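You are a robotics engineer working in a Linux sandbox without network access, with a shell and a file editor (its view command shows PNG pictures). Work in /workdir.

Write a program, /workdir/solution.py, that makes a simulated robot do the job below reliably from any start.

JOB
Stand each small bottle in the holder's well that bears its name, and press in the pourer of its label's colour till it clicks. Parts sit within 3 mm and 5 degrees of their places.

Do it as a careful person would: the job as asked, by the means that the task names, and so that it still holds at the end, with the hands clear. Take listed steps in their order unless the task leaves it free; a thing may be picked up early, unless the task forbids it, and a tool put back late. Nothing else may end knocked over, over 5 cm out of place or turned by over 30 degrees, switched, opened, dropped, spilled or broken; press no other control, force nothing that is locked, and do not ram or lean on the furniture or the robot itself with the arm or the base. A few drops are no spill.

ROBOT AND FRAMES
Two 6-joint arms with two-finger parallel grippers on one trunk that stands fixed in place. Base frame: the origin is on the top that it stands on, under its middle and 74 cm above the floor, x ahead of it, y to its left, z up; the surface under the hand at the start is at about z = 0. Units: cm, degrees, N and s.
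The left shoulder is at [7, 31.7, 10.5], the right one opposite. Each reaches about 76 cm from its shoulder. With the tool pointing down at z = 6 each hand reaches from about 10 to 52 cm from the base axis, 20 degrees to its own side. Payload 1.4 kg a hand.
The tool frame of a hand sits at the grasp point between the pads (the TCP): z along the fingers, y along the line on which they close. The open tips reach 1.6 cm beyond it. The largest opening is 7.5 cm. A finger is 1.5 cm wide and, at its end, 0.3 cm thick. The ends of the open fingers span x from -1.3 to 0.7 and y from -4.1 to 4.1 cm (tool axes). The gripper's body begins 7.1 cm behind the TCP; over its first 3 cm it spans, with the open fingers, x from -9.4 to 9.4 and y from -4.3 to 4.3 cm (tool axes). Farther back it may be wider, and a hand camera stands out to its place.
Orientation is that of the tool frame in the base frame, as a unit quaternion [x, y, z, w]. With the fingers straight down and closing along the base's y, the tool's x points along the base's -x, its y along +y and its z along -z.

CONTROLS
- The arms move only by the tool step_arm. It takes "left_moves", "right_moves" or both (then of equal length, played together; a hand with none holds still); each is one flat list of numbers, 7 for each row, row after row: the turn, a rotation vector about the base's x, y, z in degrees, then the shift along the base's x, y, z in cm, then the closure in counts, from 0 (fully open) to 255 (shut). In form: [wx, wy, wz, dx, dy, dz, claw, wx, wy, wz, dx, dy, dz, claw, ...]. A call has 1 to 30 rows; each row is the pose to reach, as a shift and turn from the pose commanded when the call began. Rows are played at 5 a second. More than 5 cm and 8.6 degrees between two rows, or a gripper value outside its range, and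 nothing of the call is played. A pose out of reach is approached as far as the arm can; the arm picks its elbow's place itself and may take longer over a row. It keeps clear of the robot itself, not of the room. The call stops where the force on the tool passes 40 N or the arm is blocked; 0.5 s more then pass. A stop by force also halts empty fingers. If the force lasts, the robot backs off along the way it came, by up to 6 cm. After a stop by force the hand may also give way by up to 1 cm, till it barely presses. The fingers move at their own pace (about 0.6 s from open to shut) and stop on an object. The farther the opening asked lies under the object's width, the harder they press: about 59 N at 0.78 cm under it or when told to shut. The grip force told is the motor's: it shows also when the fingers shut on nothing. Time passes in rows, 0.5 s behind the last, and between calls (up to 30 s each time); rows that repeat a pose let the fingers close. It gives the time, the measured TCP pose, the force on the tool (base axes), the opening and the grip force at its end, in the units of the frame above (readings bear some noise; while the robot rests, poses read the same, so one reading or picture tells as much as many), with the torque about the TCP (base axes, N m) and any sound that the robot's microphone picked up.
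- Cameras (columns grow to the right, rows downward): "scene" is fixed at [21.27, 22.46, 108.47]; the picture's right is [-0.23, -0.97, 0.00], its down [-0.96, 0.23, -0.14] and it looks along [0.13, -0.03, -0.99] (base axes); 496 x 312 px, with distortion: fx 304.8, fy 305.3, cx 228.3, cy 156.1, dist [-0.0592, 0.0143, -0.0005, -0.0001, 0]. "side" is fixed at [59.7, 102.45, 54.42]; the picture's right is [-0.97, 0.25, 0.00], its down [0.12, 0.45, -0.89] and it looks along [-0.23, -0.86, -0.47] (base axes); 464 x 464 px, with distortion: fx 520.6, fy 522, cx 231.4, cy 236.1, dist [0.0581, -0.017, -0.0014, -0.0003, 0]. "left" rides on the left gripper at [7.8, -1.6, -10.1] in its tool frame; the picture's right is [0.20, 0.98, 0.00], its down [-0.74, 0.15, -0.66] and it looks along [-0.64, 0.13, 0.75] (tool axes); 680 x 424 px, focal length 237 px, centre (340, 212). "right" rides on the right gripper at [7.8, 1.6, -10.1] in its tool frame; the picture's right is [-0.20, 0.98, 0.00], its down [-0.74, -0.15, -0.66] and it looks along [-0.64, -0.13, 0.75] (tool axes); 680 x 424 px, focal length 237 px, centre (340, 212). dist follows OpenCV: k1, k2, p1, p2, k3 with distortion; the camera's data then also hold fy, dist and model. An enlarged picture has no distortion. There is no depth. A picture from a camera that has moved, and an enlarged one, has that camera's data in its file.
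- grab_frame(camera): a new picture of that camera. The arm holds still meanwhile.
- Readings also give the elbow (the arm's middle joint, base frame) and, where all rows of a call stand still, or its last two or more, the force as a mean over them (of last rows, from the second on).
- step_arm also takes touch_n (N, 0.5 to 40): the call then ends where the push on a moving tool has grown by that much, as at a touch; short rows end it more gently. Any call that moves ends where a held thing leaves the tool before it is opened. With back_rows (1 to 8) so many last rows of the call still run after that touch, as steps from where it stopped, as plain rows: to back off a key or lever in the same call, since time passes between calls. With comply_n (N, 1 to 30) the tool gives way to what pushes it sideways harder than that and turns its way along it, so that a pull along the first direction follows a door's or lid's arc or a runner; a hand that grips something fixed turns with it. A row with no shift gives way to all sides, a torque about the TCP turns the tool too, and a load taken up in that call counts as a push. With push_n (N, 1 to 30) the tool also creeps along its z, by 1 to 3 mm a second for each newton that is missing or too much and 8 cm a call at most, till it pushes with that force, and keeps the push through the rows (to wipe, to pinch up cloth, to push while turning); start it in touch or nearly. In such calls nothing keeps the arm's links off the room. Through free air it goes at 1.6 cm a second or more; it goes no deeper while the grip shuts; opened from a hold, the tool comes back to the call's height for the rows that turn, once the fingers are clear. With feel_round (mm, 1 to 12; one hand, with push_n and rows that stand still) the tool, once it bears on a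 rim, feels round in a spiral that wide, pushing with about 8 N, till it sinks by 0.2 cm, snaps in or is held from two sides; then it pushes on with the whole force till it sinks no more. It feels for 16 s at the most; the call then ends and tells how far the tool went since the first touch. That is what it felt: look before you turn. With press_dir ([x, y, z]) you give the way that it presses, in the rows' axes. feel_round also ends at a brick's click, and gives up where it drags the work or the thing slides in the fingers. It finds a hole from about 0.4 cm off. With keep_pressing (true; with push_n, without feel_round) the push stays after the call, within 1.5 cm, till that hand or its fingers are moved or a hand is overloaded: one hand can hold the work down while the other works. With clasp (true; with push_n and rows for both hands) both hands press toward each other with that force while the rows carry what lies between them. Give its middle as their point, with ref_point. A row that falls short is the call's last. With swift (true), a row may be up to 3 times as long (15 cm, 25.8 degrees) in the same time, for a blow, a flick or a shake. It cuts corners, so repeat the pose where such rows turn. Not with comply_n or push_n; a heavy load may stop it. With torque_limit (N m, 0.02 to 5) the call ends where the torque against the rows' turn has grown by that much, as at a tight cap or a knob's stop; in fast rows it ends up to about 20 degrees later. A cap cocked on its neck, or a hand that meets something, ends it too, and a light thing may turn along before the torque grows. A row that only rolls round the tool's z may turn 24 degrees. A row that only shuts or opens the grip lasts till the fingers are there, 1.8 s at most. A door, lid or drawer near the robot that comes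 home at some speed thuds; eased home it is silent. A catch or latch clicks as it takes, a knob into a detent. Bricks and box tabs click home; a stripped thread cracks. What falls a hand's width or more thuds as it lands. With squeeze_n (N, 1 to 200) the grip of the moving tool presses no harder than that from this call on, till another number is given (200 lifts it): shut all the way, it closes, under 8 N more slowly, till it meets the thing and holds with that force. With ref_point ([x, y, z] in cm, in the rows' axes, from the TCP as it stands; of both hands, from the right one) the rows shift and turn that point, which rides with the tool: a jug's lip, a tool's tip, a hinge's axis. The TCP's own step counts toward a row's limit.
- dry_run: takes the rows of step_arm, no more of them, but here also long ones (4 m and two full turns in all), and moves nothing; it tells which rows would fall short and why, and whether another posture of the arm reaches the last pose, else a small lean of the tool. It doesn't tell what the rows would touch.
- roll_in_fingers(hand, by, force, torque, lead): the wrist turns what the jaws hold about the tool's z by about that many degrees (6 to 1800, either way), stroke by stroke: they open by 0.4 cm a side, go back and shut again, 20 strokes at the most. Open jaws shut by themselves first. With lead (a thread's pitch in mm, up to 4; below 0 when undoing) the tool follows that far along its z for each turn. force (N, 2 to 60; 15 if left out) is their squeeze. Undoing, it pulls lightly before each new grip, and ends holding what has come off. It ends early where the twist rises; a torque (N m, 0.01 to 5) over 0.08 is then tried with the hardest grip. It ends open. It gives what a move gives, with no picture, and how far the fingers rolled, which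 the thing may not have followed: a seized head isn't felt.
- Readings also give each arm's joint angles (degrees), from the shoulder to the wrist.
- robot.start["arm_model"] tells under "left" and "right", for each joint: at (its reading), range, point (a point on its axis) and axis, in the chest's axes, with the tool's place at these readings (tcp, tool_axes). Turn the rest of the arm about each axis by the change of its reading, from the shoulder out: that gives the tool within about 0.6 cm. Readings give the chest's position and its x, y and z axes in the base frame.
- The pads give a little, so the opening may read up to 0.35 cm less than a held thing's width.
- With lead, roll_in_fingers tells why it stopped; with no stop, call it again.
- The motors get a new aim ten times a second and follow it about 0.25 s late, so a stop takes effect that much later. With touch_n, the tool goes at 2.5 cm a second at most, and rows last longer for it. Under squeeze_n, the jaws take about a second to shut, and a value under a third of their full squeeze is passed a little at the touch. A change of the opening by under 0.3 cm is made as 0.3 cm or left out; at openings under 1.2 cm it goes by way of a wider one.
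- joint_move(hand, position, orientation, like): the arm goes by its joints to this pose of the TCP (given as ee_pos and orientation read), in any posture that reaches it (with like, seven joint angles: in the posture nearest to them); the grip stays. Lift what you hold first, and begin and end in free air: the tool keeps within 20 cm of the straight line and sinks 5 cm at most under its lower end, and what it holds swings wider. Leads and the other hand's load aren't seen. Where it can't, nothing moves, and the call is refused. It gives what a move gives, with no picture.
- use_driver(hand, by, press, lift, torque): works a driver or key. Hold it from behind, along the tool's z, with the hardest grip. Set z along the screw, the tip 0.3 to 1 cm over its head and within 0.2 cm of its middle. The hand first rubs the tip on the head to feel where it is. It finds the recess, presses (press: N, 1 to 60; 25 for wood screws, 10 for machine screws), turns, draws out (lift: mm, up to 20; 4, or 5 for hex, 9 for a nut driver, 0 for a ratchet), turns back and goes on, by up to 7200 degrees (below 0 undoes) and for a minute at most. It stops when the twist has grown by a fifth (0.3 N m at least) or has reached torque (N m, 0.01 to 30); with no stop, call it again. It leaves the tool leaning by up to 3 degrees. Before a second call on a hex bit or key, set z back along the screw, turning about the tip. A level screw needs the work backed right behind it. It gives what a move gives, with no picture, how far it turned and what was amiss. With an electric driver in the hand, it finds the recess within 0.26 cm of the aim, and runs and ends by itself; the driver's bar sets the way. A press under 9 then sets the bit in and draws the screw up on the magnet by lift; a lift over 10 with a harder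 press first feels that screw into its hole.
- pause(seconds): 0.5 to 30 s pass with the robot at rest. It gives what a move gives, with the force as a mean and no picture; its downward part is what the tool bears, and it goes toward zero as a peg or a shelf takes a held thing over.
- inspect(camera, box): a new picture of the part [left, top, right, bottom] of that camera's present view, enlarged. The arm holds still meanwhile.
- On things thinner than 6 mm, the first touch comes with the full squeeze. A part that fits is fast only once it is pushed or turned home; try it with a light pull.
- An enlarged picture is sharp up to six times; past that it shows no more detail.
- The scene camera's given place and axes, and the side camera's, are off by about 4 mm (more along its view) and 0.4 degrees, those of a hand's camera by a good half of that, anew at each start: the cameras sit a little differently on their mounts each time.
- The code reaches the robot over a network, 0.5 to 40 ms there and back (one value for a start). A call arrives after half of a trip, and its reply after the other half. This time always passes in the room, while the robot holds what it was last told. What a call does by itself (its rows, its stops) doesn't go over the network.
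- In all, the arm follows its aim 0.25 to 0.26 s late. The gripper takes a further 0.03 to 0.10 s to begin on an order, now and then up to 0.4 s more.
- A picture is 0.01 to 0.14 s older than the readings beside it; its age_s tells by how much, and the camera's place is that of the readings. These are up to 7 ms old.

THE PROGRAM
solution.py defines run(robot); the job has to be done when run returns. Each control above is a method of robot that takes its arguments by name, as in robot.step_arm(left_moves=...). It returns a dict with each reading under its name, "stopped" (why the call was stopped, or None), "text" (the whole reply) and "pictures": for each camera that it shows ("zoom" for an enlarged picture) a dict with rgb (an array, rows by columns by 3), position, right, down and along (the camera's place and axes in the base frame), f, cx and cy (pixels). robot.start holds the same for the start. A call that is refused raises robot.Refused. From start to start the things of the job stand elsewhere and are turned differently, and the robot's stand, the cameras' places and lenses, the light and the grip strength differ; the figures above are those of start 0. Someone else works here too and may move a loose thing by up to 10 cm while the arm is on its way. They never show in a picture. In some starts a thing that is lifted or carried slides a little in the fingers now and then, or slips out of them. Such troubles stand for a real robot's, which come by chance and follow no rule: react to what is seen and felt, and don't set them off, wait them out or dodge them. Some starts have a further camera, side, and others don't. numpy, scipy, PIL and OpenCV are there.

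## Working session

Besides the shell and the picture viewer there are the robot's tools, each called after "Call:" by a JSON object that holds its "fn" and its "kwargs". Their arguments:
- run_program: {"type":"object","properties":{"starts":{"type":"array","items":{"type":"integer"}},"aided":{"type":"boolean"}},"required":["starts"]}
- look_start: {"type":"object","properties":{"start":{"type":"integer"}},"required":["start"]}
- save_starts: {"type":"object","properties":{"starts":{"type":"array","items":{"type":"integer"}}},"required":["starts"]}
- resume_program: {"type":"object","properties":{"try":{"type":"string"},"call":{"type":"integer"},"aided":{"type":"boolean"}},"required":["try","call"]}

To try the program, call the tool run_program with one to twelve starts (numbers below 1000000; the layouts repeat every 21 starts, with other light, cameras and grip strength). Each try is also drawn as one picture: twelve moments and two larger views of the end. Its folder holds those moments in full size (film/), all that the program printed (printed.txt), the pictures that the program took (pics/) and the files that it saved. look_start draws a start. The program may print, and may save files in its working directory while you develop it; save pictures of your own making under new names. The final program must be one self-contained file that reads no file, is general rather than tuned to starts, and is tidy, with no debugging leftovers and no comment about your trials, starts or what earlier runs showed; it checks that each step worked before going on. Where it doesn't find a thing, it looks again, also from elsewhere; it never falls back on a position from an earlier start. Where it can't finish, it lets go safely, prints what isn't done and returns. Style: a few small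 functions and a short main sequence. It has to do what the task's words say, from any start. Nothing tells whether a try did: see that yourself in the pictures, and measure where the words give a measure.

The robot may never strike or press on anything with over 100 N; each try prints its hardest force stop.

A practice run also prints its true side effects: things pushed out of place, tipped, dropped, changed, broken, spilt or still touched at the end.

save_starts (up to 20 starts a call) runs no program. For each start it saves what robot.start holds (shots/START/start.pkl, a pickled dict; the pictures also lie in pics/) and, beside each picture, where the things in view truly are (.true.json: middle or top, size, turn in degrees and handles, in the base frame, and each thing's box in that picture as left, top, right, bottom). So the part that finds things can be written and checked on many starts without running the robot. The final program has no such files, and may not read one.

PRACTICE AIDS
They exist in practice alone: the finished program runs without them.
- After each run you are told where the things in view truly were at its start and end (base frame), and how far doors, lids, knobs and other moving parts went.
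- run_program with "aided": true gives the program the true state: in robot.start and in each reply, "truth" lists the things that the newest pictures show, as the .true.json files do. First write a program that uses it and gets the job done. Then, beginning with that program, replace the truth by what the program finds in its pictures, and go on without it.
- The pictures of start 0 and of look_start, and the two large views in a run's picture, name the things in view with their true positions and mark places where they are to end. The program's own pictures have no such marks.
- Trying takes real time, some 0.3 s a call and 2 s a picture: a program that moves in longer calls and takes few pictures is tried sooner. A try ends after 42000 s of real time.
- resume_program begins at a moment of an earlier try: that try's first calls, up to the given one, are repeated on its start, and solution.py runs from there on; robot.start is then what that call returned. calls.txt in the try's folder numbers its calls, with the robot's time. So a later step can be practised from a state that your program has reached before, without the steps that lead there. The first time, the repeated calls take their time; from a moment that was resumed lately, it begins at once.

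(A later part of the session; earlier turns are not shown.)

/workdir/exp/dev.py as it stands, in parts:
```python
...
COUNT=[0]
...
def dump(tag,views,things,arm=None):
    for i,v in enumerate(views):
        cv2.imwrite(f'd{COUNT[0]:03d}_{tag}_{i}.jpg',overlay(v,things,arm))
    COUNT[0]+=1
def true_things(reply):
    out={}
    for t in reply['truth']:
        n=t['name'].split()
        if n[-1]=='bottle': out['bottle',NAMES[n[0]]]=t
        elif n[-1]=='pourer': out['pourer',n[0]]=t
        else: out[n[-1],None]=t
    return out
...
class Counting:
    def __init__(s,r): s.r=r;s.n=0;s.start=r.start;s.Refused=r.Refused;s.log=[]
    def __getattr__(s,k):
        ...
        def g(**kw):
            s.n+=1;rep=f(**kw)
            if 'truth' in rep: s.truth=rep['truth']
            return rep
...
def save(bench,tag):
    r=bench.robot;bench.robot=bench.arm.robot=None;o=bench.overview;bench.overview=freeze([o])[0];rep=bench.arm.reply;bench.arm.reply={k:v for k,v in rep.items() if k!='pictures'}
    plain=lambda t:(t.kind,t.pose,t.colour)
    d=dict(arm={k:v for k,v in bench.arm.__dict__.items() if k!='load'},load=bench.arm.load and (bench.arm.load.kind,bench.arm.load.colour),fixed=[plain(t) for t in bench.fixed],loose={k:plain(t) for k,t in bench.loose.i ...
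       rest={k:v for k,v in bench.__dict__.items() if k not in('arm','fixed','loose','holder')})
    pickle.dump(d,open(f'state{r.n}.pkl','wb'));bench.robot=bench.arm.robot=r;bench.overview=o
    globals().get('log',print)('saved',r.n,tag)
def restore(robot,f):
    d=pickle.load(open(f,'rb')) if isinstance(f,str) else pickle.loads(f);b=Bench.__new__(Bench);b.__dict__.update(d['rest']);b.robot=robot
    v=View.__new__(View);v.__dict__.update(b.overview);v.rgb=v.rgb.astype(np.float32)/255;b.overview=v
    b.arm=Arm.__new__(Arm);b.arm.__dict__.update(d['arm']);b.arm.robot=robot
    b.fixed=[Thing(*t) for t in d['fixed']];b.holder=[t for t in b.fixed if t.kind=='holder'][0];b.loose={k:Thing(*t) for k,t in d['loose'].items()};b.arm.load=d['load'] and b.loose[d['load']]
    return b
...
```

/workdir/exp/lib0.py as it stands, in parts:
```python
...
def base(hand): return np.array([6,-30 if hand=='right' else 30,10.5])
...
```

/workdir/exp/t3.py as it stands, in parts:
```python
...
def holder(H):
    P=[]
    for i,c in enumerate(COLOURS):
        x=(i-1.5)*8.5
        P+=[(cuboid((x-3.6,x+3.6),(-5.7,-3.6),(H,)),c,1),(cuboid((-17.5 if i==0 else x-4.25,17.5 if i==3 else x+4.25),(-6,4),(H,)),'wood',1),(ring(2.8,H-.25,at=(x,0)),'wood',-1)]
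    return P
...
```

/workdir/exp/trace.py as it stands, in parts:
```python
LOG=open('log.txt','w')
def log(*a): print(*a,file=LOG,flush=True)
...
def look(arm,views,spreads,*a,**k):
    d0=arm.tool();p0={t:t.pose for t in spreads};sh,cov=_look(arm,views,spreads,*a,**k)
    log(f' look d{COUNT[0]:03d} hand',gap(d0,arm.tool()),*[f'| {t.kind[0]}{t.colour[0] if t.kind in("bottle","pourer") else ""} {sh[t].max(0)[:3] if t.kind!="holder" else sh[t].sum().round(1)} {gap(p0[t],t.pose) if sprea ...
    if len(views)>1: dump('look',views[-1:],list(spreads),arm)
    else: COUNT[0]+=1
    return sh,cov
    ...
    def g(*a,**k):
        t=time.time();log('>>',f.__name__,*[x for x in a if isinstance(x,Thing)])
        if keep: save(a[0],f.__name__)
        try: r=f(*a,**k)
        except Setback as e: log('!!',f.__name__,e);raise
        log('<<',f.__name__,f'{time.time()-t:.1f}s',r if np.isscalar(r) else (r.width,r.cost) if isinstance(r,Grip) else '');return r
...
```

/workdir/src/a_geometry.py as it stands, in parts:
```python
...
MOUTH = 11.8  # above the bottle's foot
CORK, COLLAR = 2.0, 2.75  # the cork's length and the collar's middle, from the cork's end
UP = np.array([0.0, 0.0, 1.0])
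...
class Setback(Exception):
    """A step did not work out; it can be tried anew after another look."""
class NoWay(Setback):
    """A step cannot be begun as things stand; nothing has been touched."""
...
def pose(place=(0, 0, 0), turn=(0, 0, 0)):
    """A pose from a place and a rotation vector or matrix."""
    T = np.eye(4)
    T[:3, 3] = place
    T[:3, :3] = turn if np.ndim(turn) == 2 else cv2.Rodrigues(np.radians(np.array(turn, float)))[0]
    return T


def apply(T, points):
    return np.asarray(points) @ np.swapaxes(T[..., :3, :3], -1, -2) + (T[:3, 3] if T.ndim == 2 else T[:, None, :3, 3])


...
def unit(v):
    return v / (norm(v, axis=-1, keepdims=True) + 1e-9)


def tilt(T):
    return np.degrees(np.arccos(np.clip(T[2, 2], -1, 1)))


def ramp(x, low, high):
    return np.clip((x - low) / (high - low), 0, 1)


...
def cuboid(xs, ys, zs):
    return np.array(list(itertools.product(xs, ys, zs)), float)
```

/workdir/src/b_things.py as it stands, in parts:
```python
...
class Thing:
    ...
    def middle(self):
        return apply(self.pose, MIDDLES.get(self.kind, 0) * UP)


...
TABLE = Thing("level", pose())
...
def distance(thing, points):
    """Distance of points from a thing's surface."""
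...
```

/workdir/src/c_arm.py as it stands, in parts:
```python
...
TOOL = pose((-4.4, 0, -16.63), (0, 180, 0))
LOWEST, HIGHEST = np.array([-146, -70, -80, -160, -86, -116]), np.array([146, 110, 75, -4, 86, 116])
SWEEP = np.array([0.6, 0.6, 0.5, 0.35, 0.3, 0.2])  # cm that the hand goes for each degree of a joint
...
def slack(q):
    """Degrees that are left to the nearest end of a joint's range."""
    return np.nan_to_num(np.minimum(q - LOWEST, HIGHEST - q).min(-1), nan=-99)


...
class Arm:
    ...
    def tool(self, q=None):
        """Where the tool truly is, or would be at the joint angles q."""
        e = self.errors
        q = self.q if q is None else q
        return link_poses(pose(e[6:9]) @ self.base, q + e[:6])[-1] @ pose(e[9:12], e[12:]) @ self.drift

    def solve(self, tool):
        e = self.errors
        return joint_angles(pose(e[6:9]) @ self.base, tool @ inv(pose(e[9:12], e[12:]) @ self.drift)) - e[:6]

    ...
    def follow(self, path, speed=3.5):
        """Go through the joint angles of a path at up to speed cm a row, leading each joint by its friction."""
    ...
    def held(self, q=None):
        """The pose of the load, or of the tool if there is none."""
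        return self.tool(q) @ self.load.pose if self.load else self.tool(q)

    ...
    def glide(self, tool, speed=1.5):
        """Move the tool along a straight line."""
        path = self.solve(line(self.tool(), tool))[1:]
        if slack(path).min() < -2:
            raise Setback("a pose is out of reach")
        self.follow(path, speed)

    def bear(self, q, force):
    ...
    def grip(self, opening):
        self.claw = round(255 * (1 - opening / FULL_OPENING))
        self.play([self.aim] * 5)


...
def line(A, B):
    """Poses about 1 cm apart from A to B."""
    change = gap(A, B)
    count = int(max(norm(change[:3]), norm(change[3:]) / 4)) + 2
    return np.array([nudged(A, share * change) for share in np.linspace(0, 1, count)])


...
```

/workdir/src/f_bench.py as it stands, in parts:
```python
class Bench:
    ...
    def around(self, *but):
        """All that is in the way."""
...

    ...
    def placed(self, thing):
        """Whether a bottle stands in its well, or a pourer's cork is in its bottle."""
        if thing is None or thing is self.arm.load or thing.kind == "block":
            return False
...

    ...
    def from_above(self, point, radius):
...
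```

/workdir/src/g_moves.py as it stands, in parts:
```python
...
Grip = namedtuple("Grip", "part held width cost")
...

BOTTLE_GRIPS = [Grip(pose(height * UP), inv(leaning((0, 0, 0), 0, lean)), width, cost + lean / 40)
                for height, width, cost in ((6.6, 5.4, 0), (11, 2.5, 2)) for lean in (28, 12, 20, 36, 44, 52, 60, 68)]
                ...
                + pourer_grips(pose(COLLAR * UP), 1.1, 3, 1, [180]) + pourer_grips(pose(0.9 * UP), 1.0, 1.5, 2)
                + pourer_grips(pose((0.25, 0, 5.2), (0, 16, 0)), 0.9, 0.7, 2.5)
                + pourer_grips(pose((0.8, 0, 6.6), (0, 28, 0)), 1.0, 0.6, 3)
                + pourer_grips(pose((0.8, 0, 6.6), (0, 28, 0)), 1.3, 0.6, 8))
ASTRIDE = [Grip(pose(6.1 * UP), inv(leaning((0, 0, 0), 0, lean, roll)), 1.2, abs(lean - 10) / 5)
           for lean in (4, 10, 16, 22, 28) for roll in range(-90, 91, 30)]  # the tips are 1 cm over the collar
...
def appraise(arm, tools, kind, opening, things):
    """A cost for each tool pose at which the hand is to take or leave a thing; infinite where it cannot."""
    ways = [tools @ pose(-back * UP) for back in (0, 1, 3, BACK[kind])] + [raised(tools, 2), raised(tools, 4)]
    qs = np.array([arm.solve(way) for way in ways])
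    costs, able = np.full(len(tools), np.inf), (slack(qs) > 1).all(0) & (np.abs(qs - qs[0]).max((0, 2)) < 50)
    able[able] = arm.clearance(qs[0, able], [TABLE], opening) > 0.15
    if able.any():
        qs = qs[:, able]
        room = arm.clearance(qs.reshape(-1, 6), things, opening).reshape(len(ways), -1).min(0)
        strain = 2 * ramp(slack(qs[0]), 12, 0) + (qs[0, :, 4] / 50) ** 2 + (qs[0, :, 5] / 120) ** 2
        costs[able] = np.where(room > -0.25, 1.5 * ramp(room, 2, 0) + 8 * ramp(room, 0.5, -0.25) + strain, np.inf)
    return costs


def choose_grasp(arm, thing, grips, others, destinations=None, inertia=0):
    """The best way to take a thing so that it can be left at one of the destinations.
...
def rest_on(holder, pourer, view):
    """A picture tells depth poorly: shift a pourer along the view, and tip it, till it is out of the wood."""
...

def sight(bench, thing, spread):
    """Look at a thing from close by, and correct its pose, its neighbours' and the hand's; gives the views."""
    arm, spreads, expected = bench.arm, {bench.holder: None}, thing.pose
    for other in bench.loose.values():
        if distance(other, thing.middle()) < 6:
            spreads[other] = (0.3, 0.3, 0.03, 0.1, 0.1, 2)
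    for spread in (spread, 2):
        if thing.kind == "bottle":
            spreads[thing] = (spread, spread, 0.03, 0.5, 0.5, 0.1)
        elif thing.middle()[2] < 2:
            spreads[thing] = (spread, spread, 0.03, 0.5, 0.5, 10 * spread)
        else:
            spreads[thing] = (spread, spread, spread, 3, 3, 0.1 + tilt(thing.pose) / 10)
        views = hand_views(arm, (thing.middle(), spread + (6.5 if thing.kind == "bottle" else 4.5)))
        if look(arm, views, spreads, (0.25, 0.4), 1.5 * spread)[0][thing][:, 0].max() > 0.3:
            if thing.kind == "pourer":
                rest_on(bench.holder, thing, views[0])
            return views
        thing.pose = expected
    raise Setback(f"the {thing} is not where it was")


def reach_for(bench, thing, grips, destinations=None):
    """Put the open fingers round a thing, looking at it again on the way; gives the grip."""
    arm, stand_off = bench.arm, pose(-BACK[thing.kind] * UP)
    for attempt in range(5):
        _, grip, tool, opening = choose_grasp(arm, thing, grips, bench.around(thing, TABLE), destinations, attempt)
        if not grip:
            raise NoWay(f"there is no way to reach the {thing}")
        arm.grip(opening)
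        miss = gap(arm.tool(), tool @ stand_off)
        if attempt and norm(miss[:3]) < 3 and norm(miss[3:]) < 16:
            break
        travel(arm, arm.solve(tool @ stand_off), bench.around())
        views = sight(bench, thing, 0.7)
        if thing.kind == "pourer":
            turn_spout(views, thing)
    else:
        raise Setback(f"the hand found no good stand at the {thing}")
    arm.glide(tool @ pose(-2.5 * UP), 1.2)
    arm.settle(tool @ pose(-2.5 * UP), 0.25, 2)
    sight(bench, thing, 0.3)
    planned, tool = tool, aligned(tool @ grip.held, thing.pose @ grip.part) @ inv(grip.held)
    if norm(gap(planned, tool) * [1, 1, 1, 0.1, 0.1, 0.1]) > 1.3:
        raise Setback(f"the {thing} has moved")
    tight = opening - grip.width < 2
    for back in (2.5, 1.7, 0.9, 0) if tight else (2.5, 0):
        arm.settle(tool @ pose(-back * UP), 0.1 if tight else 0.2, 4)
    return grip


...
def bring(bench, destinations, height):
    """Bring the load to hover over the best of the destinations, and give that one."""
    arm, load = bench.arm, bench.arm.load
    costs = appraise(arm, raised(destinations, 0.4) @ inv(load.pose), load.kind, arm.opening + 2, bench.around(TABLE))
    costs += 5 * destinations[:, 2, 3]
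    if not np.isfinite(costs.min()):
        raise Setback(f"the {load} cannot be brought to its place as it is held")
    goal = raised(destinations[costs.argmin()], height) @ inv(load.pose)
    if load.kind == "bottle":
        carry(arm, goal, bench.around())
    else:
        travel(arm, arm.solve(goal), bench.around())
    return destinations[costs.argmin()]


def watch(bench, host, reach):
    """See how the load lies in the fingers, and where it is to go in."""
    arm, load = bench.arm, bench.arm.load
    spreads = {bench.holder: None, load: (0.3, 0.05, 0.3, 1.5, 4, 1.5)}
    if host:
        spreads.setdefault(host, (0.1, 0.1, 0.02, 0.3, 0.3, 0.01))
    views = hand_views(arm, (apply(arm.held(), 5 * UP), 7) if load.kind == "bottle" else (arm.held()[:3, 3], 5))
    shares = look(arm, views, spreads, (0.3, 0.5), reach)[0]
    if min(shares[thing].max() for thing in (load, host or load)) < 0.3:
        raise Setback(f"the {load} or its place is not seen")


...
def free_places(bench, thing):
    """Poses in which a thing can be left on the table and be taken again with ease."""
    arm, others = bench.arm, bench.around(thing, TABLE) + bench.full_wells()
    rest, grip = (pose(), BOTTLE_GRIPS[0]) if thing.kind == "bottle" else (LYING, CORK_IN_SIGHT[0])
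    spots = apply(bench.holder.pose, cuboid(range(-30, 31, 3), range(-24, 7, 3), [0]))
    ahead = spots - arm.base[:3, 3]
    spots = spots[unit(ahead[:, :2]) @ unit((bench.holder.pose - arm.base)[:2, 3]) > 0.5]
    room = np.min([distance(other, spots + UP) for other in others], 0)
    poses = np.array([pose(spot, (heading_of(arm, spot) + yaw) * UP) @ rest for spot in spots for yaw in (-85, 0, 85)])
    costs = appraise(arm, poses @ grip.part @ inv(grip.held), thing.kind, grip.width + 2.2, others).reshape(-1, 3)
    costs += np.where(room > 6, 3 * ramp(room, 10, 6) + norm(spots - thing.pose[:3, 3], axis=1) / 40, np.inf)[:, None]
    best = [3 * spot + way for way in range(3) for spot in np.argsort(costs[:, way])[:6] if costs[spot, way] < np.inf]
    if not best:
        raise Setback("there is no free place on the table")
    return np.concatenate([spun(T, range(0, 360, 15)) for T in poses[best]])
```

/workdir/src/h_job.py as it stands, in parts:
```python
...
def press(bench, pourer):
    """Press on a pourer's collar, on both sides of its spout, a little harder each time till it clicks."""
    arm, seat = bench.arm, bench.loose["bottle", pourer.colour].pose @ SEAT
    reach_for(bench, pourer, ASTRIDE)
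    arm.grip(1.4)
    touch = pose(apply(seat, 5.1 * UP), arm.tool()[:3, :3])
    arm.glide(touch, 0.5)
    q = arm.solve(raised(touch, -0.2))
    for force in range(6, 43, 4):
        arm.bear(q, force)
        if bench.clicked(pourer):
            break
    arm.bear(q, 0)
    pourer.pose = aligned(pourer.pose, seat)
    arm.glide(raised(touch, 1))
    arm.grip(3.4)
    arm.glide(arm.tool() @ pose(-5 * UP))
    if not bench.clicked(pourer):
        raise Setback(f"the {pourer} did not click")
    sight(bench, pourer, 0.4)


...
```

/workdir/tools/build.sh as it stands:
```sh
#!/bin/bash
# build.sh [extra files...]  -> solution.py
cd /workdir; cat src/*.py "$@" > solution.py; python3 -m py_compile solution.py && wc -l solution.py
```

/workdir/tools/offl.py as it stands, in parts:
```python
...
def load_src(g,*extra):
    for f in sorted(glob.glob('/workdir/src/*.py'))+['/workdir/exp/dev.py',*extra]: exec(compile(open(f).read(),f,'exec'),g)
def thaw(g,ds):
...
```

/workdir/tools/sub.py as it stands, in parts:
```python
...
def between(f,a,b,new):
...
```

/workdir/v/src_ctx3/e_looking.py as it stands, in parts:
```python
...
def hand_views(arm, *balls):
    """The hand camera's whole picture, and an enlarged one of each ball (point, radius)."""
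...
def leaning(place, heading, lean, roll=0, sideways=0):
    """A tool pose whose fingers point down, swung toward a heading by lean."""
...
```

```bash
cd /workdir; cat > exp/e4.py <<'E'
from tools.sub import *
sub('c','np.array([-146, -70, -80, -160','np.array([-146, -70, -68, -160')
sub('c','''        """Move the tool along a straight line."""
        path = self.solve(line(self.tool(), tool))[1:]
        if slack(path).min() < -2:
            raise Setback("a pose is out of reach")
        self.follow(path, speed)
''','''        """Move the tool along a straight line, as far as the arm reaches."""
        path = self.solve(line(self.tool(), tool))[1:]
        within = np.logical_and.accumulate(slack(path) > -3)
        if within.any():
            self.follow(path[within], speed)
''')
sub('g','cost + lean / 40)','cost + abs(lean - 28) / 40)')
sub('g','0.9, 0.7, 2.5)','0.9, 0.7, 4)')
sub('g','1.0, 0.6, 3)','1.0, 0.6, 4.5)')
sub('g','1.3, 0.6, 8))','1.3, 0.6, 9))')
between('g','ASTRIDE = ','Grasp = ','''ASTRIDE = [Grip(pose(6.1 * UP), pose((0, aside, 0)) @ inv(leaning((0, 0, 0), 0, lean, roll)), 1.2 + 2 * abs(aside),
                abs(lean - 10) / 5 + 4 * abs(aside))  # the tips are 1 cm over the collar
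           for aside in (0, -0.55, 0.55) for lean in (4, 10, 16, 22, 28) for roll in range(-90, 91, 30)]
''')
sub('g','(slack(qs) > 1).all(0) &','(slack(qs) > -2).all(0) &')
sub('g','''        strain = 2 * ramp(slack(qs[0]), 12, 0) + (qs[0, :, 4] / 50) ** 2 + (qs[0, :, 5] / 120) ** 2
''','''        strain = (2 * ramp(slack(qs[0]), 12, 0) + 4 * ramp(slack(qs).min(0), 6, -2)
                  + (qs[0, :, 4] / 50) ** 2 + (qs[0, :, 5] / 120) ** 2)
''')
sub('g','costs += 5 * destinations[:, 2, 3]','costs += 5 * destinations[:, 2, 3] + norm((destinations - arm.held())[:, :2, 3], axis=1) / 40')
sub('g','''cuboid(range(-30, 31, 3), range(-24, 7, 3), [0]))
    ahead = spots - arm.base[:3, 3]
    spots = spots[unit(ahead[:, :2]) @ unit((bench.holder.pose - arm.base)[:2, 3]) > 0.5]
''','''cuboid(range(-39, 40, 3), range(-21, 16, 3), [0]))
    ahead = unit((spots - arm.base[:3, 3])[:, :2]) @ unit((bench.holder.pose - arm.base)[:2, 3])
    spots = spots[(ahead > 0.35) & (norm(spots, axis=1) > 19)]
''')
sub('g','np.where(room > 6, 3 * ramp(room, 10, 6) +','np.where(room > 4.5, 5 * ramp(room, 10, 4) +')
sub('g','raise Setback("there is no free place on the table")','raise NoWay("there is no free place on the table")')
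between('g','def sight(bench','def reach_for','''def sight(bench, thing, spread):
    """Look at a thing from close by, and correct its pose, its neighbours' and the hand's; gives the views."""
    arm, spreads, expected = bench.arm, {bench.holder: None}, thing.pose
    for other in bench.loose.values():
        if distance(other, thing.middle()) < 6:
            spreads[other] = (0.3, 0.3, 0.03, 0.1, 0.1, 2)
    for spread in (spread, spread if expected[2, 3] > 5 else 2):
        if thing.kind == "bottle":
            spreads[thing] = (spread, spread, 0.03, 0.5, 0.5, 0.1)
        elif thing.middle()[2] < 2:
            spreads[thing] = (spread, spread, 0.03, 0.5, 0.5, 10 * spread)
        elif bench.placed(thing):
            spreads[thing] = (0.1, 0.1, 0.4, 5, 5, 0.1)
        else:
            spreads[thing] = (spread, spread, spread, 3, 3, 0.1 + tilt(thing.pose) / 10)
        views = hand_views(arm, (thing.middle(), spread + (6.5 if thing.kind == "bottle" else 4.5)))
        if look(arm, views, spreads, (0.25, 0.4), 1.5 * spread)[0][thing][:, 0].max() > 0.3:
            if thing.kind == "pourer":
                rest_on(bench.holder, thing, views[0])
            return views
        thing.pose = expected
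    raise Setback(f"the {thing} is not where it was")


''')
sub('h','''    reach_for(bench, pourer, ASTRIDE)
    arm.grip(1.4)
    touch = pose(apply(seat, 5.1 * UP), arm.tool()[:3, :3])
''','''    grip = reach_for(bench, pourer, ASTRIDE)
    arm.grip(grip.width + 0.2)
    touch = pose(apply(seat, 5.1 * UP), arm.tool()[:3, :3]) @ pose(-grip.held[:3, 3])
''')
sub('h','arm.grip(3.4)','arm.grip(grip.width + 2.2)')
sub('g','''    shares = look(arm, views, spreads, (0.3, 0.5), reach)[0]
''','''    if host and host.kind == "bottle":
        bench.top = bench.from_above(apply(host.pose, MOUTH * UP), 8)
    shares = look(arm, views, spreads, (0.3, 0.5), reach)[0]
''')
sub('exp/dev.py',"s.n+=1;rep=f(**kw)","s.n+=1;s.pics+=k in('grab_frame','inspect');rep=f(**kw)")
sub('exp/dev.py',"s.r=r;s.n=0;","s.r=r;s.n=0;s.pics=0;s.truth=None;")
sub('exp/dev.py',"if k not in('arm','fixed','loose','holder')","if k not in('arm','fixed','loose','holder','top')")
sub('exp/trace.py','''    d0=arm.tool();p0''','''    import sys;fr=sys._getframe(1);bench=fr.f_locals.get('bench')
    if len(views)>1:
        top=bench.__dict__.pop('top',None)
        pickle.dump(dict(id=COUNT[0],by=fr.f_code.co_name,pics=arm.robot.pics,tool=arm.tool(),lens=arm.lens,q=arm.q,opening=arm.opening,views=[{k:v for k,v in w.__dict__.items() if k not in('rgb','blurred')} for w in views+([top] if top else [])],
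           things=[(t.kind,t.pose,t.colour,spreads[t],t is arm.load) for t in spreads],args=a,truth=arm.robot.truth),LOOKS);LOOKS.flush()
    d0=arm.tool();p0''')
sub('exp/trace.py',"LOG=open('log.txt','w')","LOG=open('log.txt','w');LOOKS=open('looks.pkl','wb')")
E
python3 - < exp/e4.py; tools/build.sh exp/dev.py exp/trace.py; cat > exp/t23.py <<'E'
from tools.offl import *
load_src(globals())
import time
for f,c in (('runs/028_start16/state794.pkl','red'),('runs/028_start15/state2038.pkl','red')):
  b=restore(None,f);arm=b.arm;t=b.loose['pourer',c];p=t.pose
  for s in range(0,360,30):
    t.pose=p@pose(turn=s*UP);t0=time.time();g=choose_grasp(arm,t,ASTRIDE,b.around(t,TABLE));print('%.1f %.1f %.0f %.1f (%.1fs)'%(g.cost,g.grip.width,180-tilt(g.tool),g.opening,time.time()-t0) if g.grip else '-',end=' | ')
  print()
b=restore(None,'runs/028_start0/state166.pkl');pl=free_places(b,b.loose['pourer','red']);print(np.unique(np.round([apply(T,COLLAR*UP) for T in pl]),axis=0).tolist())
E
python3 - < exp/t23.py
```

```text
1446 solution.py
4.1 1.2 25 3.4 (0.1s) | 3.5 1.2 19 3.4 (0.1s) | 3.3 1.2 19 3.4 (0.1s) | 3.3 1.2 19 3.4 (0.1s) | 3.5 1.2 19 3.4 (0.1s) | 4.1 1.2 25 3.4 (0.2s) | 3.3 1.2 19 3.4 (0.1s) | 3.3 1.2 19 3.4 (0.1s) | 3.5 1.2 19 3.4 (0.1s) | 4.1 1.2 25 3.4 (0.1s) | 4.1 1.2 25 3.4 (0.1s) | 4.1 1.2 25 3.4 (0.1s) | 
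4.1 1.2 26 3.4 (0.1s) | 4.3 1.2 25 3.4 (0.1s) | 4.5 1.2 26 3.4 (0.1s) | 4.1 1.2 25 3.4 (0.1s) | 4.3 1.2 19 3.4 (0.1s) | 4.3 1.2 19 3.4 (0.1s) | 4.2 1.2 24 3.4 (0.1s) | 4.1 1.2 26 3.4 (0.1s) | 4.1 1.2 25 3.4 (0.1s) | 4.3 1.2 19 3.4 (0.1s) | 4.8 1.2 20 3.4 (0.2s) | 4.2 1.2 24 3.4 (0.1s) | 
[[16.0, 36.0, 1.0], [18.0, 38.0, 1.0], [22.0, -0.0, 2.0], [30.0, 47.0, 1.0], [31.0, 4.0, 2.0], [35.0, 42.0, 1.0], [39.0, 59.0, 1.0], [43.0, 17.0, 2.0], [45.0, 23.0, 1.0], [48.0, 21.0, 1.0], [48.0, 25.0, 1.0], [50.0, 27.0, 1.0]]
```

Call:
{"fn": "run_program", "kwargs": {"starts": [44,45,47,48,50,51,52,53], "aided": true}}

```text
start 44: the program ran to its end; ended at 752 s after 490 calls; force stops 0; side effects: none; picture: runs/029_start44/film.png
truly, at the start (base frame, cm): spiced rum bottle middle [66.3, 28.5, 5.9], turned 54.0 degrees; peach syrup bottle middle [63.2, 41.3, 5.9], turned -58.0 degrees; basil syrup bottle middle [42.4, 5.1, 5.9], turned 121.0 degrees; cacao syrup bottle middle [26.9, 36.2, 5.9], turned 122.0 degrees; blue pourer middle [20.2, 21.8, 1.5], turned 86.0 degrees; orange pourer middle [38.4, 41.3, 1.5], turned -124.0 degrees; green pourer middle [23.7, 12.4, 1.5], turned 103.0 degrees; red pourer middle [29.7, -4.7, 1.5], turned -144.0 degrees; pourer block middle [31.1, 25.5, 1.4], turned -135.0 degrees; leaflet middle [63.2, 0.0, 13.3], turned -138.0 degrees
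truly, at the end (base frame, cm): spiced rum bottle middle [49.1, 25.6, 6.9], turned 58.0 degrees; peach syrup bottle middle [43.0, 19.6, 6.9], turned -69.0 degrees; basil syrup bottle middle [36.9, 13.6, 6.9], turned 176.0 degrees; cacao syrup bottle middle [30.9, 7.6, 6.9], turned 7.0 degrees; blue pourer middle [49.0, 25.7, 14.8], turned 127.0 degrees; orange pourer middle [43.0, 19.6, 14.8], turned 91.0 degrees; green pourer middle [37.0, 13.6, 14.8], turned -55.0 degrees; red pourer middle [31.0, 7.6, 14.8], turned -39.0 degrees; pourer block middle [31.1, 25.5, 1.4], turned -135.0 degrees; leaflet middle [63.2, 0.0, 13.3], turned -138.0 degrees

start 45: the program ran to its end; ended at 15 s after 13 calls; force stops 0; side effects: none; picture: runs/029_start45/film.png
truly, at the start (base frame, cm): spiced rum bottle middle [8.9, 11.7, 5.9], turned -47.0 degrees; peach syrup bottle middle [28.6, 13.6, 5.9], turned 59.0 degrees; basil syrup bottle middle [33.1, -31.5, 5.9], turned 52.0 degrees; cacao syrup bottle middle [41.0, -0.1, 5.9], turned -60.0 degrees; blue pourer middle [44.8, -12.8, 1.5], turned 3.0 degrees; orange pourer middle [14.6, -6.2, 1.5], turned 110.0 degrees; green pourer middle [47.3, -27.5, 1.5], turned -37.0 degrees; red pourer middle [16.0, -25.0, 1.5], turned 122.0 degrees; pourer block middle [21.7, -15.4, 1.4], turned -46.0 degrees; leaflet middle [56.7, 9.9, 13.3], turned -53.0 degrees
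truly, at the end (base frame, cm): spiced rum bottle middle [8.9, 11.7, 5.9], turned -47.0 degrees; peach syrup bottle middle [28.6, 13.6, 5.9], turned 59.0 degrees; basil syrup bottle middle [33.1, -31.5, 5.9], turned 52.0 degrees; cacao syrup bottle middle [41.0, -0.1, 5.9], turned -60.0 degrees; blue pourer middle [44.8, -12.8, 1.5], turned 3.0 degrees; orange pourer middle [14.6, -6.2, 1.5], turned 110.0 degrees; green pourer middle [47.3, -27.5, 1.5], turned -37.0 degrees; red pourer middle [16.0, -25.0, 1.5], turned 122.0 degrees; leaflet middle [56.7, 9.9, 13.3], turned -53.0 degrees; pourer block middle [21.7, -15.4, 1.4], turned -46.0 degrees
Stopped: the holder with its four names was not found.
Not done: the blue bottle is not in its well.
Not done: the blue pourer has not clicked into its bottle.
Not done: the orange bottle is not in its well.
Not done: the orange pourer has not clicked into its bottle.
Not done: the green bottle is not in its well.
Not done: the green pourer has not clicked into its bottle.
Not done: the red bottle is not in its well.
Not done: the red pourer has not clicked into its bottle.

start 47: the program ran to its end; ended at 933 s after 621 calls; force stops 0; side effects: none; picture: runs/029_start47/film.png
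truly, at the start (base frame, cm): spiced rum bottle middle [18.5, 5.9, 5.9], turned 84.0 degrees; peach syrup bottle middle [28.9, 9.9, 5.9], turned -102.0 degrees; basil syrup bottle middle [60.7, -45.5, 5.9], turned 44.0 degrees; cacao syrup bottle middle [52.5, -38.8, 5.9], turned -154.0 degrees; blue pourer middle [44.7, -9.8, 1.5], turned 174.0 degrees; orange pourer middle [54.1, -14.6, 1.5], turned -162.0 degrees; green pourer middle [32.7, -33.8, 1.5], turned -149.0 degrees; red pourer middle [37.7, 0.4, 1.5], turned -140.0 degrees; pourer block middle [31.1, -25.5, 1.4], turned -45.0 degrees; leaflet middle [64.4, -2.0, 13.3], turned -45.0 degrees
truly, at the end (base frame, cm): spiced rum bottle middle [30.9, -7.7, 6.9], turned 46.0 degrees; peach syrup bottle middle [37.0, -13.6, 6.9], turned -176.0 degrees; basil syrup bottle middle [42.9, -19.7, 6.9], turned 101.0 degrees; cacao syrup bottle middle [48.9, -25.6, 6.9], turned -155.0 degrees; blue pourer middle [30.9, -7.6, 14.8], turned 101.0 degrees; orange pourer middle [36.9, -13.6, 14.8], turned 138.0 degrees; green pourer middle [43.0, -19.6, 14.8], turned 56.0 degrees; red pourer middle [49.0, -25.6, 14.8], turned -19.0 degrees; pourer block middle [31.1, -25.5, 1.4], turned -45.0 degrees; leaflet middle [64.4, -2.0, 13.3], turned -45.0 degrees
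Setback: the blue bottle did not go into its well.

start 48: the program ran to its end; ended at 2760 s after 2012 calls; force stops 0; side effects: sp cacao pourer on the floor; picture: runs/029_start48/film.png
truly, at the start (base frame, cm): spiced rum bottle middle [38.4, -3.9, 5.9], turned -27.0 degrees; peach syrup bottle middle [21.1, -31.4, 5.9], turned 154.0 degrees; basil syrup bottle middle [61.9, -34.4, 5.9], turned -52.0 degrees; cacao syrup bottle middle [56.6, -46.0, 5.9], turned -107.0 degrees; blue pourer middle [28.7, -44.0, 1.5], turned 28.0 degrees; orange pourer middle [43.3, -11.8, 1.5], turned 25.0 degrees; green pourer middle [14.7, -16.5, 1.5], turned 14.0 degrees; red pourer middle [29.5, -7.6, 3.1], turned -38.0 degrees; pourer block middle [31.1, -25.5, 1.4], turned -45.0 degrees; leaflet middle [55.4, 9.1, 13.3], turned -51.0 degrees
truly, at the end (base frame, cm): spiced rum bottle middle [31.0, -7.6, 6.9], turned -25.0 degrees; peach syrup bottle middle [37.0, -13.7, 6.9], turned 180.0 degrees; basil syrup bottle middle [42.9, -19.6, 6.9], turned 1.0 degrees; cacao syrup bottle middle [49.0, -25.7, 6.9], turned -113.0 degrees; blue pourer middle [30.9, -7.5, 14.8], turned 143.0 degrees; orange pourer middle [37.5, -13.5, 15.9], turned 21.0 degrees; green pourer middle [17.1, -20.2, 1.5], turned -153.0 degrees; red pourer middle [49.6, -50.0, -72.5], turned -158.0 degrees; pourer block middle [31.1, -25.5, 1.4], turned -45.0 degrees; leaflet middle [55.4, 9.1, 13.3], turned -51.0 degrees
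Setback: the orange pourer is not where it was.
Setback: the green pourer did not go into its bottle.
Setback: the green pourer did not go into its bottle.
Setback: the green pourer did not go into its bottle.
Setback: the green pourer did not go into its bottle.
Setback: the green pourer did not go into its bottle.
Setback: the arm was stopped: stopped in row 8 (right hand): the held thing left the tool; the commanded pose is now the measured one.
Not done: the orange pourer has not clicked into its bottle.
Not done: the green pourer has not clicked into its bottle.
Not done: the red pourer has not clicked into its bottle.

start 50: the program ran to its end; ended at 5487 s after 3415 calls; force stops 4, the hardest at 47 N; side effects: none; picture: runs/029_start50/film.png
truly, at the start (base frame, cm): spiced rum bottle middle [28.6, 9.2, 5.9], turned -154.0 degrees; peach syrup bottle middle [14.0, -7.0, 5.9], turned 62.0 degrees; basil syrup bottle middle [50.7, -20.7, 5.9], turned -147.0 degrees; cacao syrup bottle middle [59.1, -33.0, 5.9], turned -139.0 degrees; blue pourer middle [13.2, -21.7, 1.5], turned -129.0 degrees; orange pourer middle [42.6, -17.0, 1.5], turned -161.0 degrees; green pourer middle [16.2, -40.1, 1.5], turned -139.0 degrees; red pourer middle [31.6, -6.7, 1.5], turned 10.0 degrees; pourer block middle [27.6, -29.0, 1.4], turned -45.0 degrees; leaflet middle [61.8, -4.0, 13.3], turned -56.0 degrees
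truly, at the end (base frame, cm): spiced rum bottle middle [27.5, -11.1, 6.9], turned 173.0 degrees; peach syrup bottle middle [20.0, 0.8, 2.7], turned -65.0 degrees; basil syrup bottle middle [39.5, -23.1, 6.9], turned -152.0 degrees; cacao syrup bottle middle [42.3, -40.9, 5.9], turned -134.0 degrees; blue pourer middle [14.7, -22.4, 1.5], turned 33.0 degrees; orange pourer middle [28.2, -43.3, 1.5], turned -119.0 degrees; green pourer middle [39.5, -23.2, 14.8], turned -71.0 degrees; red pourer middle [36.7, -4.6, 1.4], turned 33.0 degrees; pourer block middle [26.9, -30.8, 1.4], turned -36.0 degrees; leaflet middle [61.8, -4.0, 13.3], turned -56.0 degrees
Setback: the fingers missed the blue pourer.
Setback: the blue pourer is not where it was.
Setback: the blue pourer is not where it was.
Setback: the hand found no good stand at the blue pourer.
Setback: the fingers missed the red pourer.
Setback: the fingers missed the red pourer.
Setback: the fingers missed the red pourer.
Setback: the orange bottle is not where it was.
Setback: the orange bottle is not where it was.
Setback: the orange bottle is not where it was.
Setback: the orange bottle is not where it was.
Setback: the orange bottle is not where it was.
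Setback: the red bottle did not go into its well.
Setback: the red bottle did not go into its well.
Setback: the red bottle did not go into its well.
Setback: the orange bottle is not where it was.
Setback: the red bottle did not go into its well.
Setback: the orange bottle is not where it was.
Setback: the orange bottle is not where it was.
Setback: the red bottle did not go into its well.
Setback: the fingers missed the blue pourer.
Setback: the arm was stopped: stopped in row 9 (right hand): the force on the tool passed its limit at 45 N (the readings are from after the stop); the commanded pose is now the measured one.
Setback: the fingers missed the blue pourer.
Setback: the fingers missed the blue pourer.
Setback: the hand found no good stand at the blue pourer.
Setback: the orange bottle is not where it was.
Setback: the arm was stopped: stopped in row 20 (right hand): the force on the tool passed its limit at 44 N (the readings are from after the stop); the commanded pose is now the measured one.
Setback: the orange bottle is not where it was.
Setback: the green pourer did not go into its bottle.
Setback: the green pourer did not go into its bottle.
Setback: the green pourer did not go into its bottle.
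Setback: the arm was stopped: stopped in row 3 (right hand): the held thing left the tool; the commanded pose is now the measured one.
Not done: the blue pourer has not clicked into its bottle.
Not done: the orange bottle is not in its well.
Not done: the orange pourer has not clicked into its bottle.
Not done: the red bottle is not in its well.
Not done: the red pourer has not clicked into its bottle.

start 51: the program ran to its end; ended at 1088 s after 689 calls; force stops 0; side effects: none; picture: runs/029_start51/film.png
truly, at the start (base frame, cm): spiced rum bottle middle [10.3, -11.0, 5.9], turned -21.0 degrees; peach syrup bottle middle [10.7, 4.5, 5.9], turned 133.0 degrees; basil syrup bottle middle [29.3, -51.9, 5.9], turned -134.0 degrees; cacao syrup bottle middle [49.4, -20.6, 5.9], turned 121.0 degrees; blue pourer middle [48.8, -39.3, 1.5], turned -24.0 degrees; orange pourer middle [25.1, 2.7, 1.5], turned -127.0 degrees; green pourer middle [36.8, -7.4, 1.5], turned 35.0 degrees; red pourer middle [17.9, -36.9, 1.5], turned 163.0 degrees; pourer block middle [24.0, -25.5, 1.4], turned -45.0 degrees; leaflet middle [58.2, -8.3, 13.3], turned -45.0 degrees
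truly, at the end (base frame, cm): spiced rum bottle middle [23.9, -7.6, 6.9], turned -11.0 degrees; peach syrup bottle middle [29.9, -13.6, 6.9], turned 62.0 degrees; basil syrup bottle middle [35.8, -19.7, 6.9], turned -110.0 degrees; cacao syrup bottle middle [41.9, -25.6, 6.9], turned 74.0 degrees; blue pourer middle [23.9, -7.6, 14.8], turned 120.0 degrees; orange pourer middle [29.8, -13.7, 14.8], turned -124.0 degrees; green pourer middle [35.9, -19.7, 14.8], turned 41.0 degrees; red pourer middle [41.9, -25.5, 14.8], turned 107.0 degrees; pourer block middle [24.0, -25.5, 1.4], turned -45.0 degrees; leaflet middle [58.9, -8.3, 13.3], turned -45.0 degrees
Setback: the orange pourer is not where it was.
Setback: the orange pourer or its place is not seen.

start 52: the program ran to its end; ended at 1788 s after 1036 calls; force stops 0; side effects: sp basil pourer on the floor; picture: runs/029_start52/film.png
truly, at the start (base frame, cm): spiced rum bottle middle [20.4, 13.8, 5.9], turned -57.0 degrees; peach syrup bottle middle [15.6, -20.8, 5.9], turned -127.0 degrees; basil syrup bottle middle [63.1, -20.7, 5.9], turned -149.0 degrees; cacao syrup bottle middle [54.0, -17.4, 5.9], turned -35.0 degrees; blue pourer middle [39.2, -16.1, 5.0], turned 89.0 degrees; orange pourer middle [32.7, 0.5, 1.5], turned -163.0 degrees; green pourer middle [25.8, -13.3, 1.5], turned 38.0 degrees; red pourer middle [43.7, -37.9, 1.5], turned 125.0 degrees; pourer block middle [27.6, -21.9, 1.4], turned -45.0 degrees; leaflet middle [58.5, 7.6, 13.3], turned -47.0 degrees
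truly, at the end (base frame, cm): spiced rum bottle middle [27.4, -4.1, 6.9], turned -80.0 degrees; peach syrup bottle middle [15.6, -20.8, 5.9], turned -127.0 degrees; basil syrup bottle middle [39.4, -16.1, 6.9], turned -120.0 degrees; cacao syrup bottle middle [45.5, -22.1, 6.9], turned -72.0 degrees; blue pourer middle [27.4, -4.1, 14.8], turned 52.0 degrees; orange pourer middle [45.6, -46.1, 1.5], turned -29.0 degrees; green pourer middle [-37.8, -19.3, -71.8], turned 47.0 degrees; red pourer middle [45.5, -22.1, 14.8], turned 115.0 degrees; pourer block middle [27.6, -21.9, 1.4], turned -45.0 degrees; leaflet middle [58.5, 7.6, 13.3], turned -47.0 degrees
Setback: the green bottle did not go into its well.
Setback: the blue pourer is not where it was.
Setback: the orange bottle is not where it was.
Setback: the orange bottle is not where it was.
Setback: the orange bottle is not where it was.
Setback: the orange bottle is not where it was.
Setback: the orange bottle is not where it was.
Not done: the orange bottle is not in its well.
Not done: the orange pourer has not clicked into its bottle.
Not done: the green pourer has not clicked into its bottle.

start 53: the program ran to its end; ended at 2315 s after 1507 calls; force stops 1, the hardest at 40 N; side effects: none; picture: runs/029_start53/film.png
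truly, at the start (base frame, cm): spiced rum bottle middle [18.4, 13.6, 5.9], turned -168.0 degrees; peach syrup bottle middle [35.6, 1.8, 5.9], turned 30.0 degrees; basil syrup bottle middle [57.2, -17.8, 5.9], turned -129.0 degrees; cacao syrup bottle middle [59.5, -48.4, 5.9], turned -54.0 degrees; blue pourer middle [46.5, -8.1, 1.5], turned 92.0 degrees; orange pourer middle [36.5, -41.1, 1.5], turned -155.0 degrees; green pourer middle [25.2, -32.0, 1.5], turned 160.0 degrees; red pourer middle [19.2, -8.6, 1.5], turned 5.0 degrees; pourer block middle [31.1, -25.5, 1.4], turned -45.0 degrees; leaflet middle [63.2, 1.3, 13.3], turned -39.0 degrees
truly, at the end (base frame, cm): spiced rum bottle middle [31.0, -7.6, 6.9], turned 156.0 degrees; peach syrup bottle middle [37.0, -13.6, 6.9], turned -31.0 degrees; basil syrup bottle middle [43.0, -19.6, 6.9], turned -164.0 degrees; cacao syrup bottle middle [49.0, -25.6, 6.9], turned 23.0 degrees; blue pourer middle [14.3, -19.5, 1.4], turned 40.0 degrees; orange pourer middle [37.0, -13.5, 14.8], turned 96.0 degrees; green pourer middle [43.0, -19.6, 14.8], turned 106.0 degrees; red pourer middle [49.0, -25.5, 14.8], turned 30.0 degrees; pourer block middle [31.1, -25.5, 1.4], turned -45.0 degrees; leaflet middle [64.2, 2.5, 13.3], turned -41.0 degrees
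Setback: the blue bottle did not go into its well.
Setback: the blue bottle did not go into its well.
Setback: the fingers missed the blue pourer.
Setback: the blue pourer is not where it was.
Setback: the blue pourer is not where it was.
Setback: the fingers missed the blue pourer.
Setback: the blue pourer is not where it was.
Setback: the hand found no good stand at the orange pourer.
Setback: the orange pourer is not where it was.
Setback: the orange pourer did not go into its bottle.
Setback: the orange pourer is not where it was.
Setback: the fingers missed the orange pourer.
Setback: the hand found no good stand at the orange pourer.
Setback: the arm was stopped: stopped in row 1 (right hand): the force on the tool passed its limit at 40 N (the readings are from after the stop); the commanded pose is now the measured one.
Not done: the blue pourer has not clicked into its bottle.
```

```bash
cd /workdir; du -sh runs; cd runs; python3 ../tools/mont.py ../v/m.png 4 0.7 029_start45/pics/00[456]_*.png 029_start45/pics/009_*.png $(for s in 47 48 50 51 52 53 44; do ls 029_start$s/pics/*_scene.png | sed -n 2p; done)
```

```text
3.2G	runs
```

View /workdir/v/m.png

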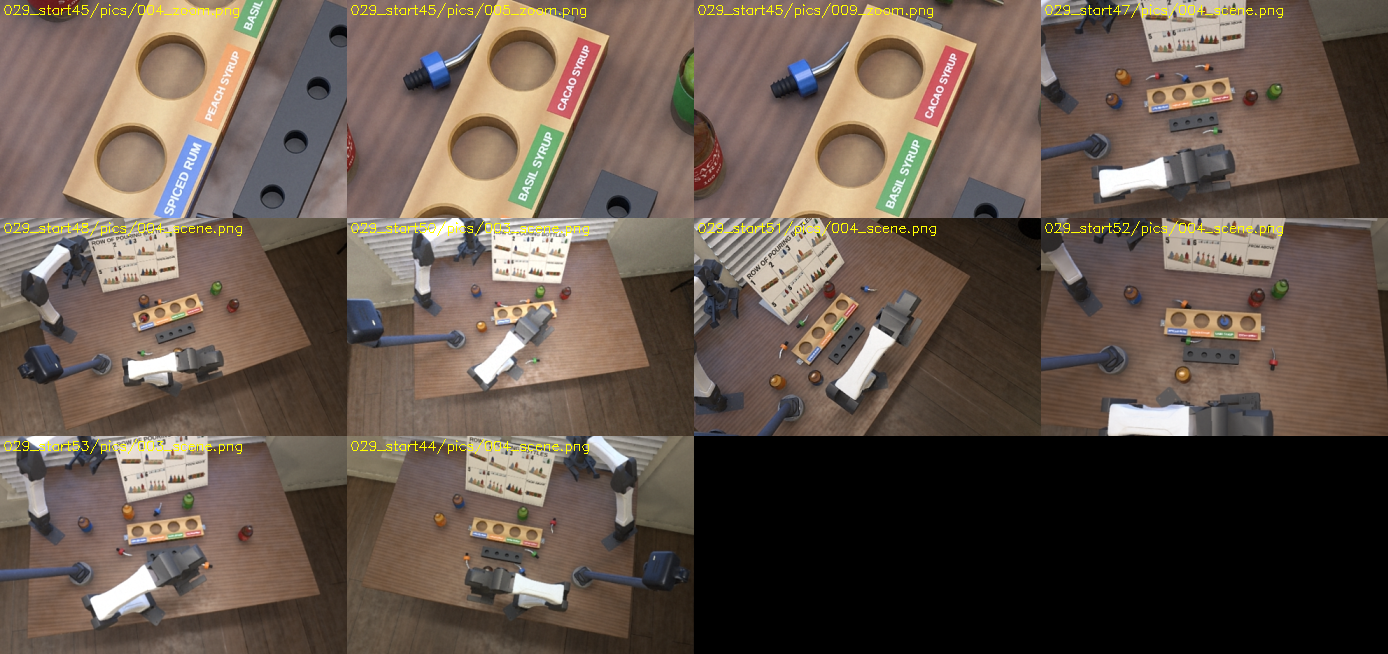

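```bash
cd /workdir; df -h . | tail -1; rm -rf runs/00* runs/01[0-9]_* runs/02[0-7]_*; cat > tools/replay.py <<'E'
import pickle,glob,os,cv2,numpy as np
def records(run):
    f=open(run+'/looks.pkl','rb');pics=[p for p in sorted(glob.glob(run+'/pics/*.png'),key=lambda s:int(os.path.basename(s).split('_')[0])) if not os.path.basename(p).startswith('000_')];out=[]
    while True:
        try: r=pickle.load(f)
        except EOFError: break
        r['files']=pics[r['pics']-len(r['views']):r['pics']];r['run']=run;out.append(r)
    return out
def build(g,r):
    vs=[]
    for d,f in zip(r['views'],r['files']):
        v=g['View'].__new__(g['View']);v.__dict__.update(d);v.rgb=cv2.imread(f)[...,::-1].astype(np.float32)/255;v.blurred={};vs.append(v)
    class A:
        lens=r['lens'];drift=np.eye(4);load=None;opening=r['opening']
        def tool(s): return r['tool']@s.drift
        def held(s): return s.tool()@s.load.pose if s.load else s.tool()
    a=A();sp={}
    for k,p,c,s,l in r['things']:
        t=g['Thing'](k,p.copy(),c);sp[t]=s
        if l: a.load=t
    return a,vs,sp
def centre(g,a,t):
    return g['apply'](a.held() if t is a.load else t.pose,(0,0,4.0 if t.kind=='pourer' else 5.9))
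E
cat > exp/t25.py <<'E'
from tools.offl import *
from tools.replay import *
load_src(globals());G=globals()
for run in sorted(glob.glob('runs/029_*')):
  if not os.path.exists(run+'/looks.pkl'): continue
  R=records(run);print('##',run,len(R));last=-9;n=0
  for r in R:
    if len(r['views'])<3: continue
    first=r['id']!=last+1;last=r['id']
    if not first: continue
    a,vs,sp=build(G,r);T=true_things(r);b=[t for t in sp if t.kind=='bottle'][0];p=a.load
    if ('pourer',p.colour) not in T or ('bottle',p.colour) not in T: print('no truth');continue
    tr=np.array(T['pourer',p.colour]['centre'])-T['bottle',p.colour]['centre'];ax=a.tool()[:3,2]*[1,1,0];M=np.array([unit(ax),np.cross(UP,unit(ax)),UP])
    e0=M@(centre(G,a,p)-centre(G,a,b)-tr);sh=look(a,vs[:2],sp,*r['args'])[0];e1=M@(centre(G,a,p)-centre(G,a,b)-tr)
    print(r['id'],p.colour,'lean %.0f'%(180-tilt(a.tool())),'prior',e0,'fit',e1,'tilt %.0f true %d'%(tilt(a.held()),T['pourer',p.colour]['tilt']),sh[p].max(0))
E
python3 - < exp/t25.py
```

```text
/dev/vda        252G  4.8G   77G   6% /
## runs/029_start44 66
51 blue lean 78 prior [-0.3  -0.06 -0.24] fit [-0.12 -0.16 -0.12] tilt 2 true 1 [0.8  0.86]
59 orange lean 60 prior [ 0.22 -0.25 -0.13] fit [-0.16 -0.18  0.06] tilt 4 true 2 [0.64 1.  ]
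68 green lean 71 prior [-0.08  0.19 -0.1 ] fit [-1.06  0.01 -0.05] tilt 13 true 2 [0.46 0.9 ]
77 red lean 71 prior [-0.03  0.17 -0.01] fit [-0.96  0.06 -0.04] tilt 12 true 2 [0.44 0.9 ]
## runs/029_start45 0
## runs/029_start47 84
70 blue lean 80 prior [-0.19 -0.02  0.09] fit [-0.07 -0.13  0.01] tilt 3 true 2 [0.76 0.86]
80 orange lean 69 prior [-0.08 -0.2   0.38] fit [-0.65  0.03  0.09] tilt 9 true 0 [0.59 0.9 ]
88 green lean 70 prior [-0.19 -0.13  0.16] fit [-1.11 -0.06  0.05] tilt 13 true 0 [0.5  0.73]
102 red lean 70 prior [-0.31 -0.13  0.  ] fit [-0.91  0.22  0.06] tilt 10 true 2 [0.49 0.9 ]
## runs/029_start48 236
53 blue lean 80 prior [ 0.14 -0.22  0.14] fit [-0.12 -0.07  0.08] tilt 1 true 1 [0.7  0.79]
61 orange lean 70 prior [-0.05 -0.17 -0.08] fit [-0.84  0.02  0.05] tilt 11 true 3 [0.35 0.83]
79 green lean 67 prior [ 0.   -0.29  0.01] fit [0.03 0.05 0.33] tilt 4 true 6 [0.67 0.72]
125 green lean 72 prior [-0.12 -0.16 -0.12] fit [-0.56  0.06  0.  ] tilt 11 true 1 [0.5  0.77]
163 green lean 73 prior [-0.07 -0.22 -0.09] fit [-0.45 -0.01  0.04] tilt 10 true 3 [0.5  0.89]
211 green lean 73 prior [-0.01 -0.13 -0.15] fit [-0.52  0.07 -0.02] tilt 11 true 2 [0.5  0.85]
252 green lean 72 prior [ 0.01 -0.13 -0.02] fit [-0.3   0.1   0.07] tilt 10 true 3 [0.5  0.93]
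293 red lean 70 prior [ 0.03 -0.19 -0.12] fit [-0.56  0.18  0.09] tilt 9 true 4 [0.42 0.93]
## runs/029_start50 279
560 green lean 69 prior [-0.13 -0.08  0.16] fit [-0.64  0.11  0.11] tilt 11 true 9 [0.74 0.91]
609 green lean 69 prior [-0.19 -0.05  0.06] fit [-0.51  0.09  0.14] tilt 11 true 9 [0.66 0.97]
657 green lean 70 prior [-0.19  0.01  0.11] fit [-0.56  0.14  0.1 ] tilt 12 true 9 [0.74 0.99]
705 green lean 71 prior [-0.21 -0.02  0.08] fit [-0.75  0.12  0.07] tilt 12 true 9 [0.65 1.  ]
## runs/029_start51 78
87 blue lean 61 prior [ 0.16 -0.    0.26] fit [-0.35 -0.02  0.07] tilt 4 true 1 [0.87 0.83]
97 orange lean 69 prior [0.19 0.07 2.64] fit [0.06 0.1  2.49] tilt 3 true 179 [0.54 0.27]
119 orange lean 70 prior [ 0.07 -0.09  0.21] fit [-0.11  0.1   0.03] tilt 0 true 1 [0.36 0.9 ]
128 green lean 78 prior [-0.29  0.01  0.12] fit [-0.12  0.09 -0.02] tilt 1 true 1 [0.24 0.61]
138 red lean 70 prior [-0.26 -0.44 -0.07] fit [-1.15  0.01 -0.08] tilt 12 true 1 [0.5 0.9]
## runs/029_start52 89
95 blue lean 69 prior [-0.11 -0.04  0.2 ] fit [-0.34  0.01  0.26] tilt 10 true 1 [0.81 0.68]
248 blue lean 69 prior [-0.21 -0.08  0.19] fit [-0.92  0.09 -0.03] tilt 9 true 1 [0.81 0.93]
261 red lean 79 prior [-0.14 -0.09 -0.11] fit [-0.08 -0.01 -0.14] tilt 2 true 1 [0.39 0.67]
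## runs/029_start53 166
146 orange lean 67 prior [-0.4   0.66  0.52] fit [-0.32 -0.46  0.12] tilt 7 true 1 [0.57 1.  ]
163 orange lean 65 prior [-0.32 -0.5   0.25] fit [-0.02  0.    0.08] tilt 6 true 11 [0.02 0.85]
204 orange lean 69 prior [-0.43  0.17  0.1 ] fit [-0.98  0.1   0.01] tilt 11 true 5 [0.44 0.97]
255 orange lean 79 prior [-0.14 -0.24  0.02] fit [-0.05 -0.04  0.02] tilt 1 true 0 [0.26 0.73]
265 green lean 78 prior [-0.22 -0.19  0.03] fit [ 0.01 -0.    0.03] tilt 2 true 1 [0.23 0.63]
275 red lean 78 prior [-0.25 -0.05 -0.1 ] fit [-0.1   0.06 -0.01] tilt 1 true 1 [0.19 0.94]
```

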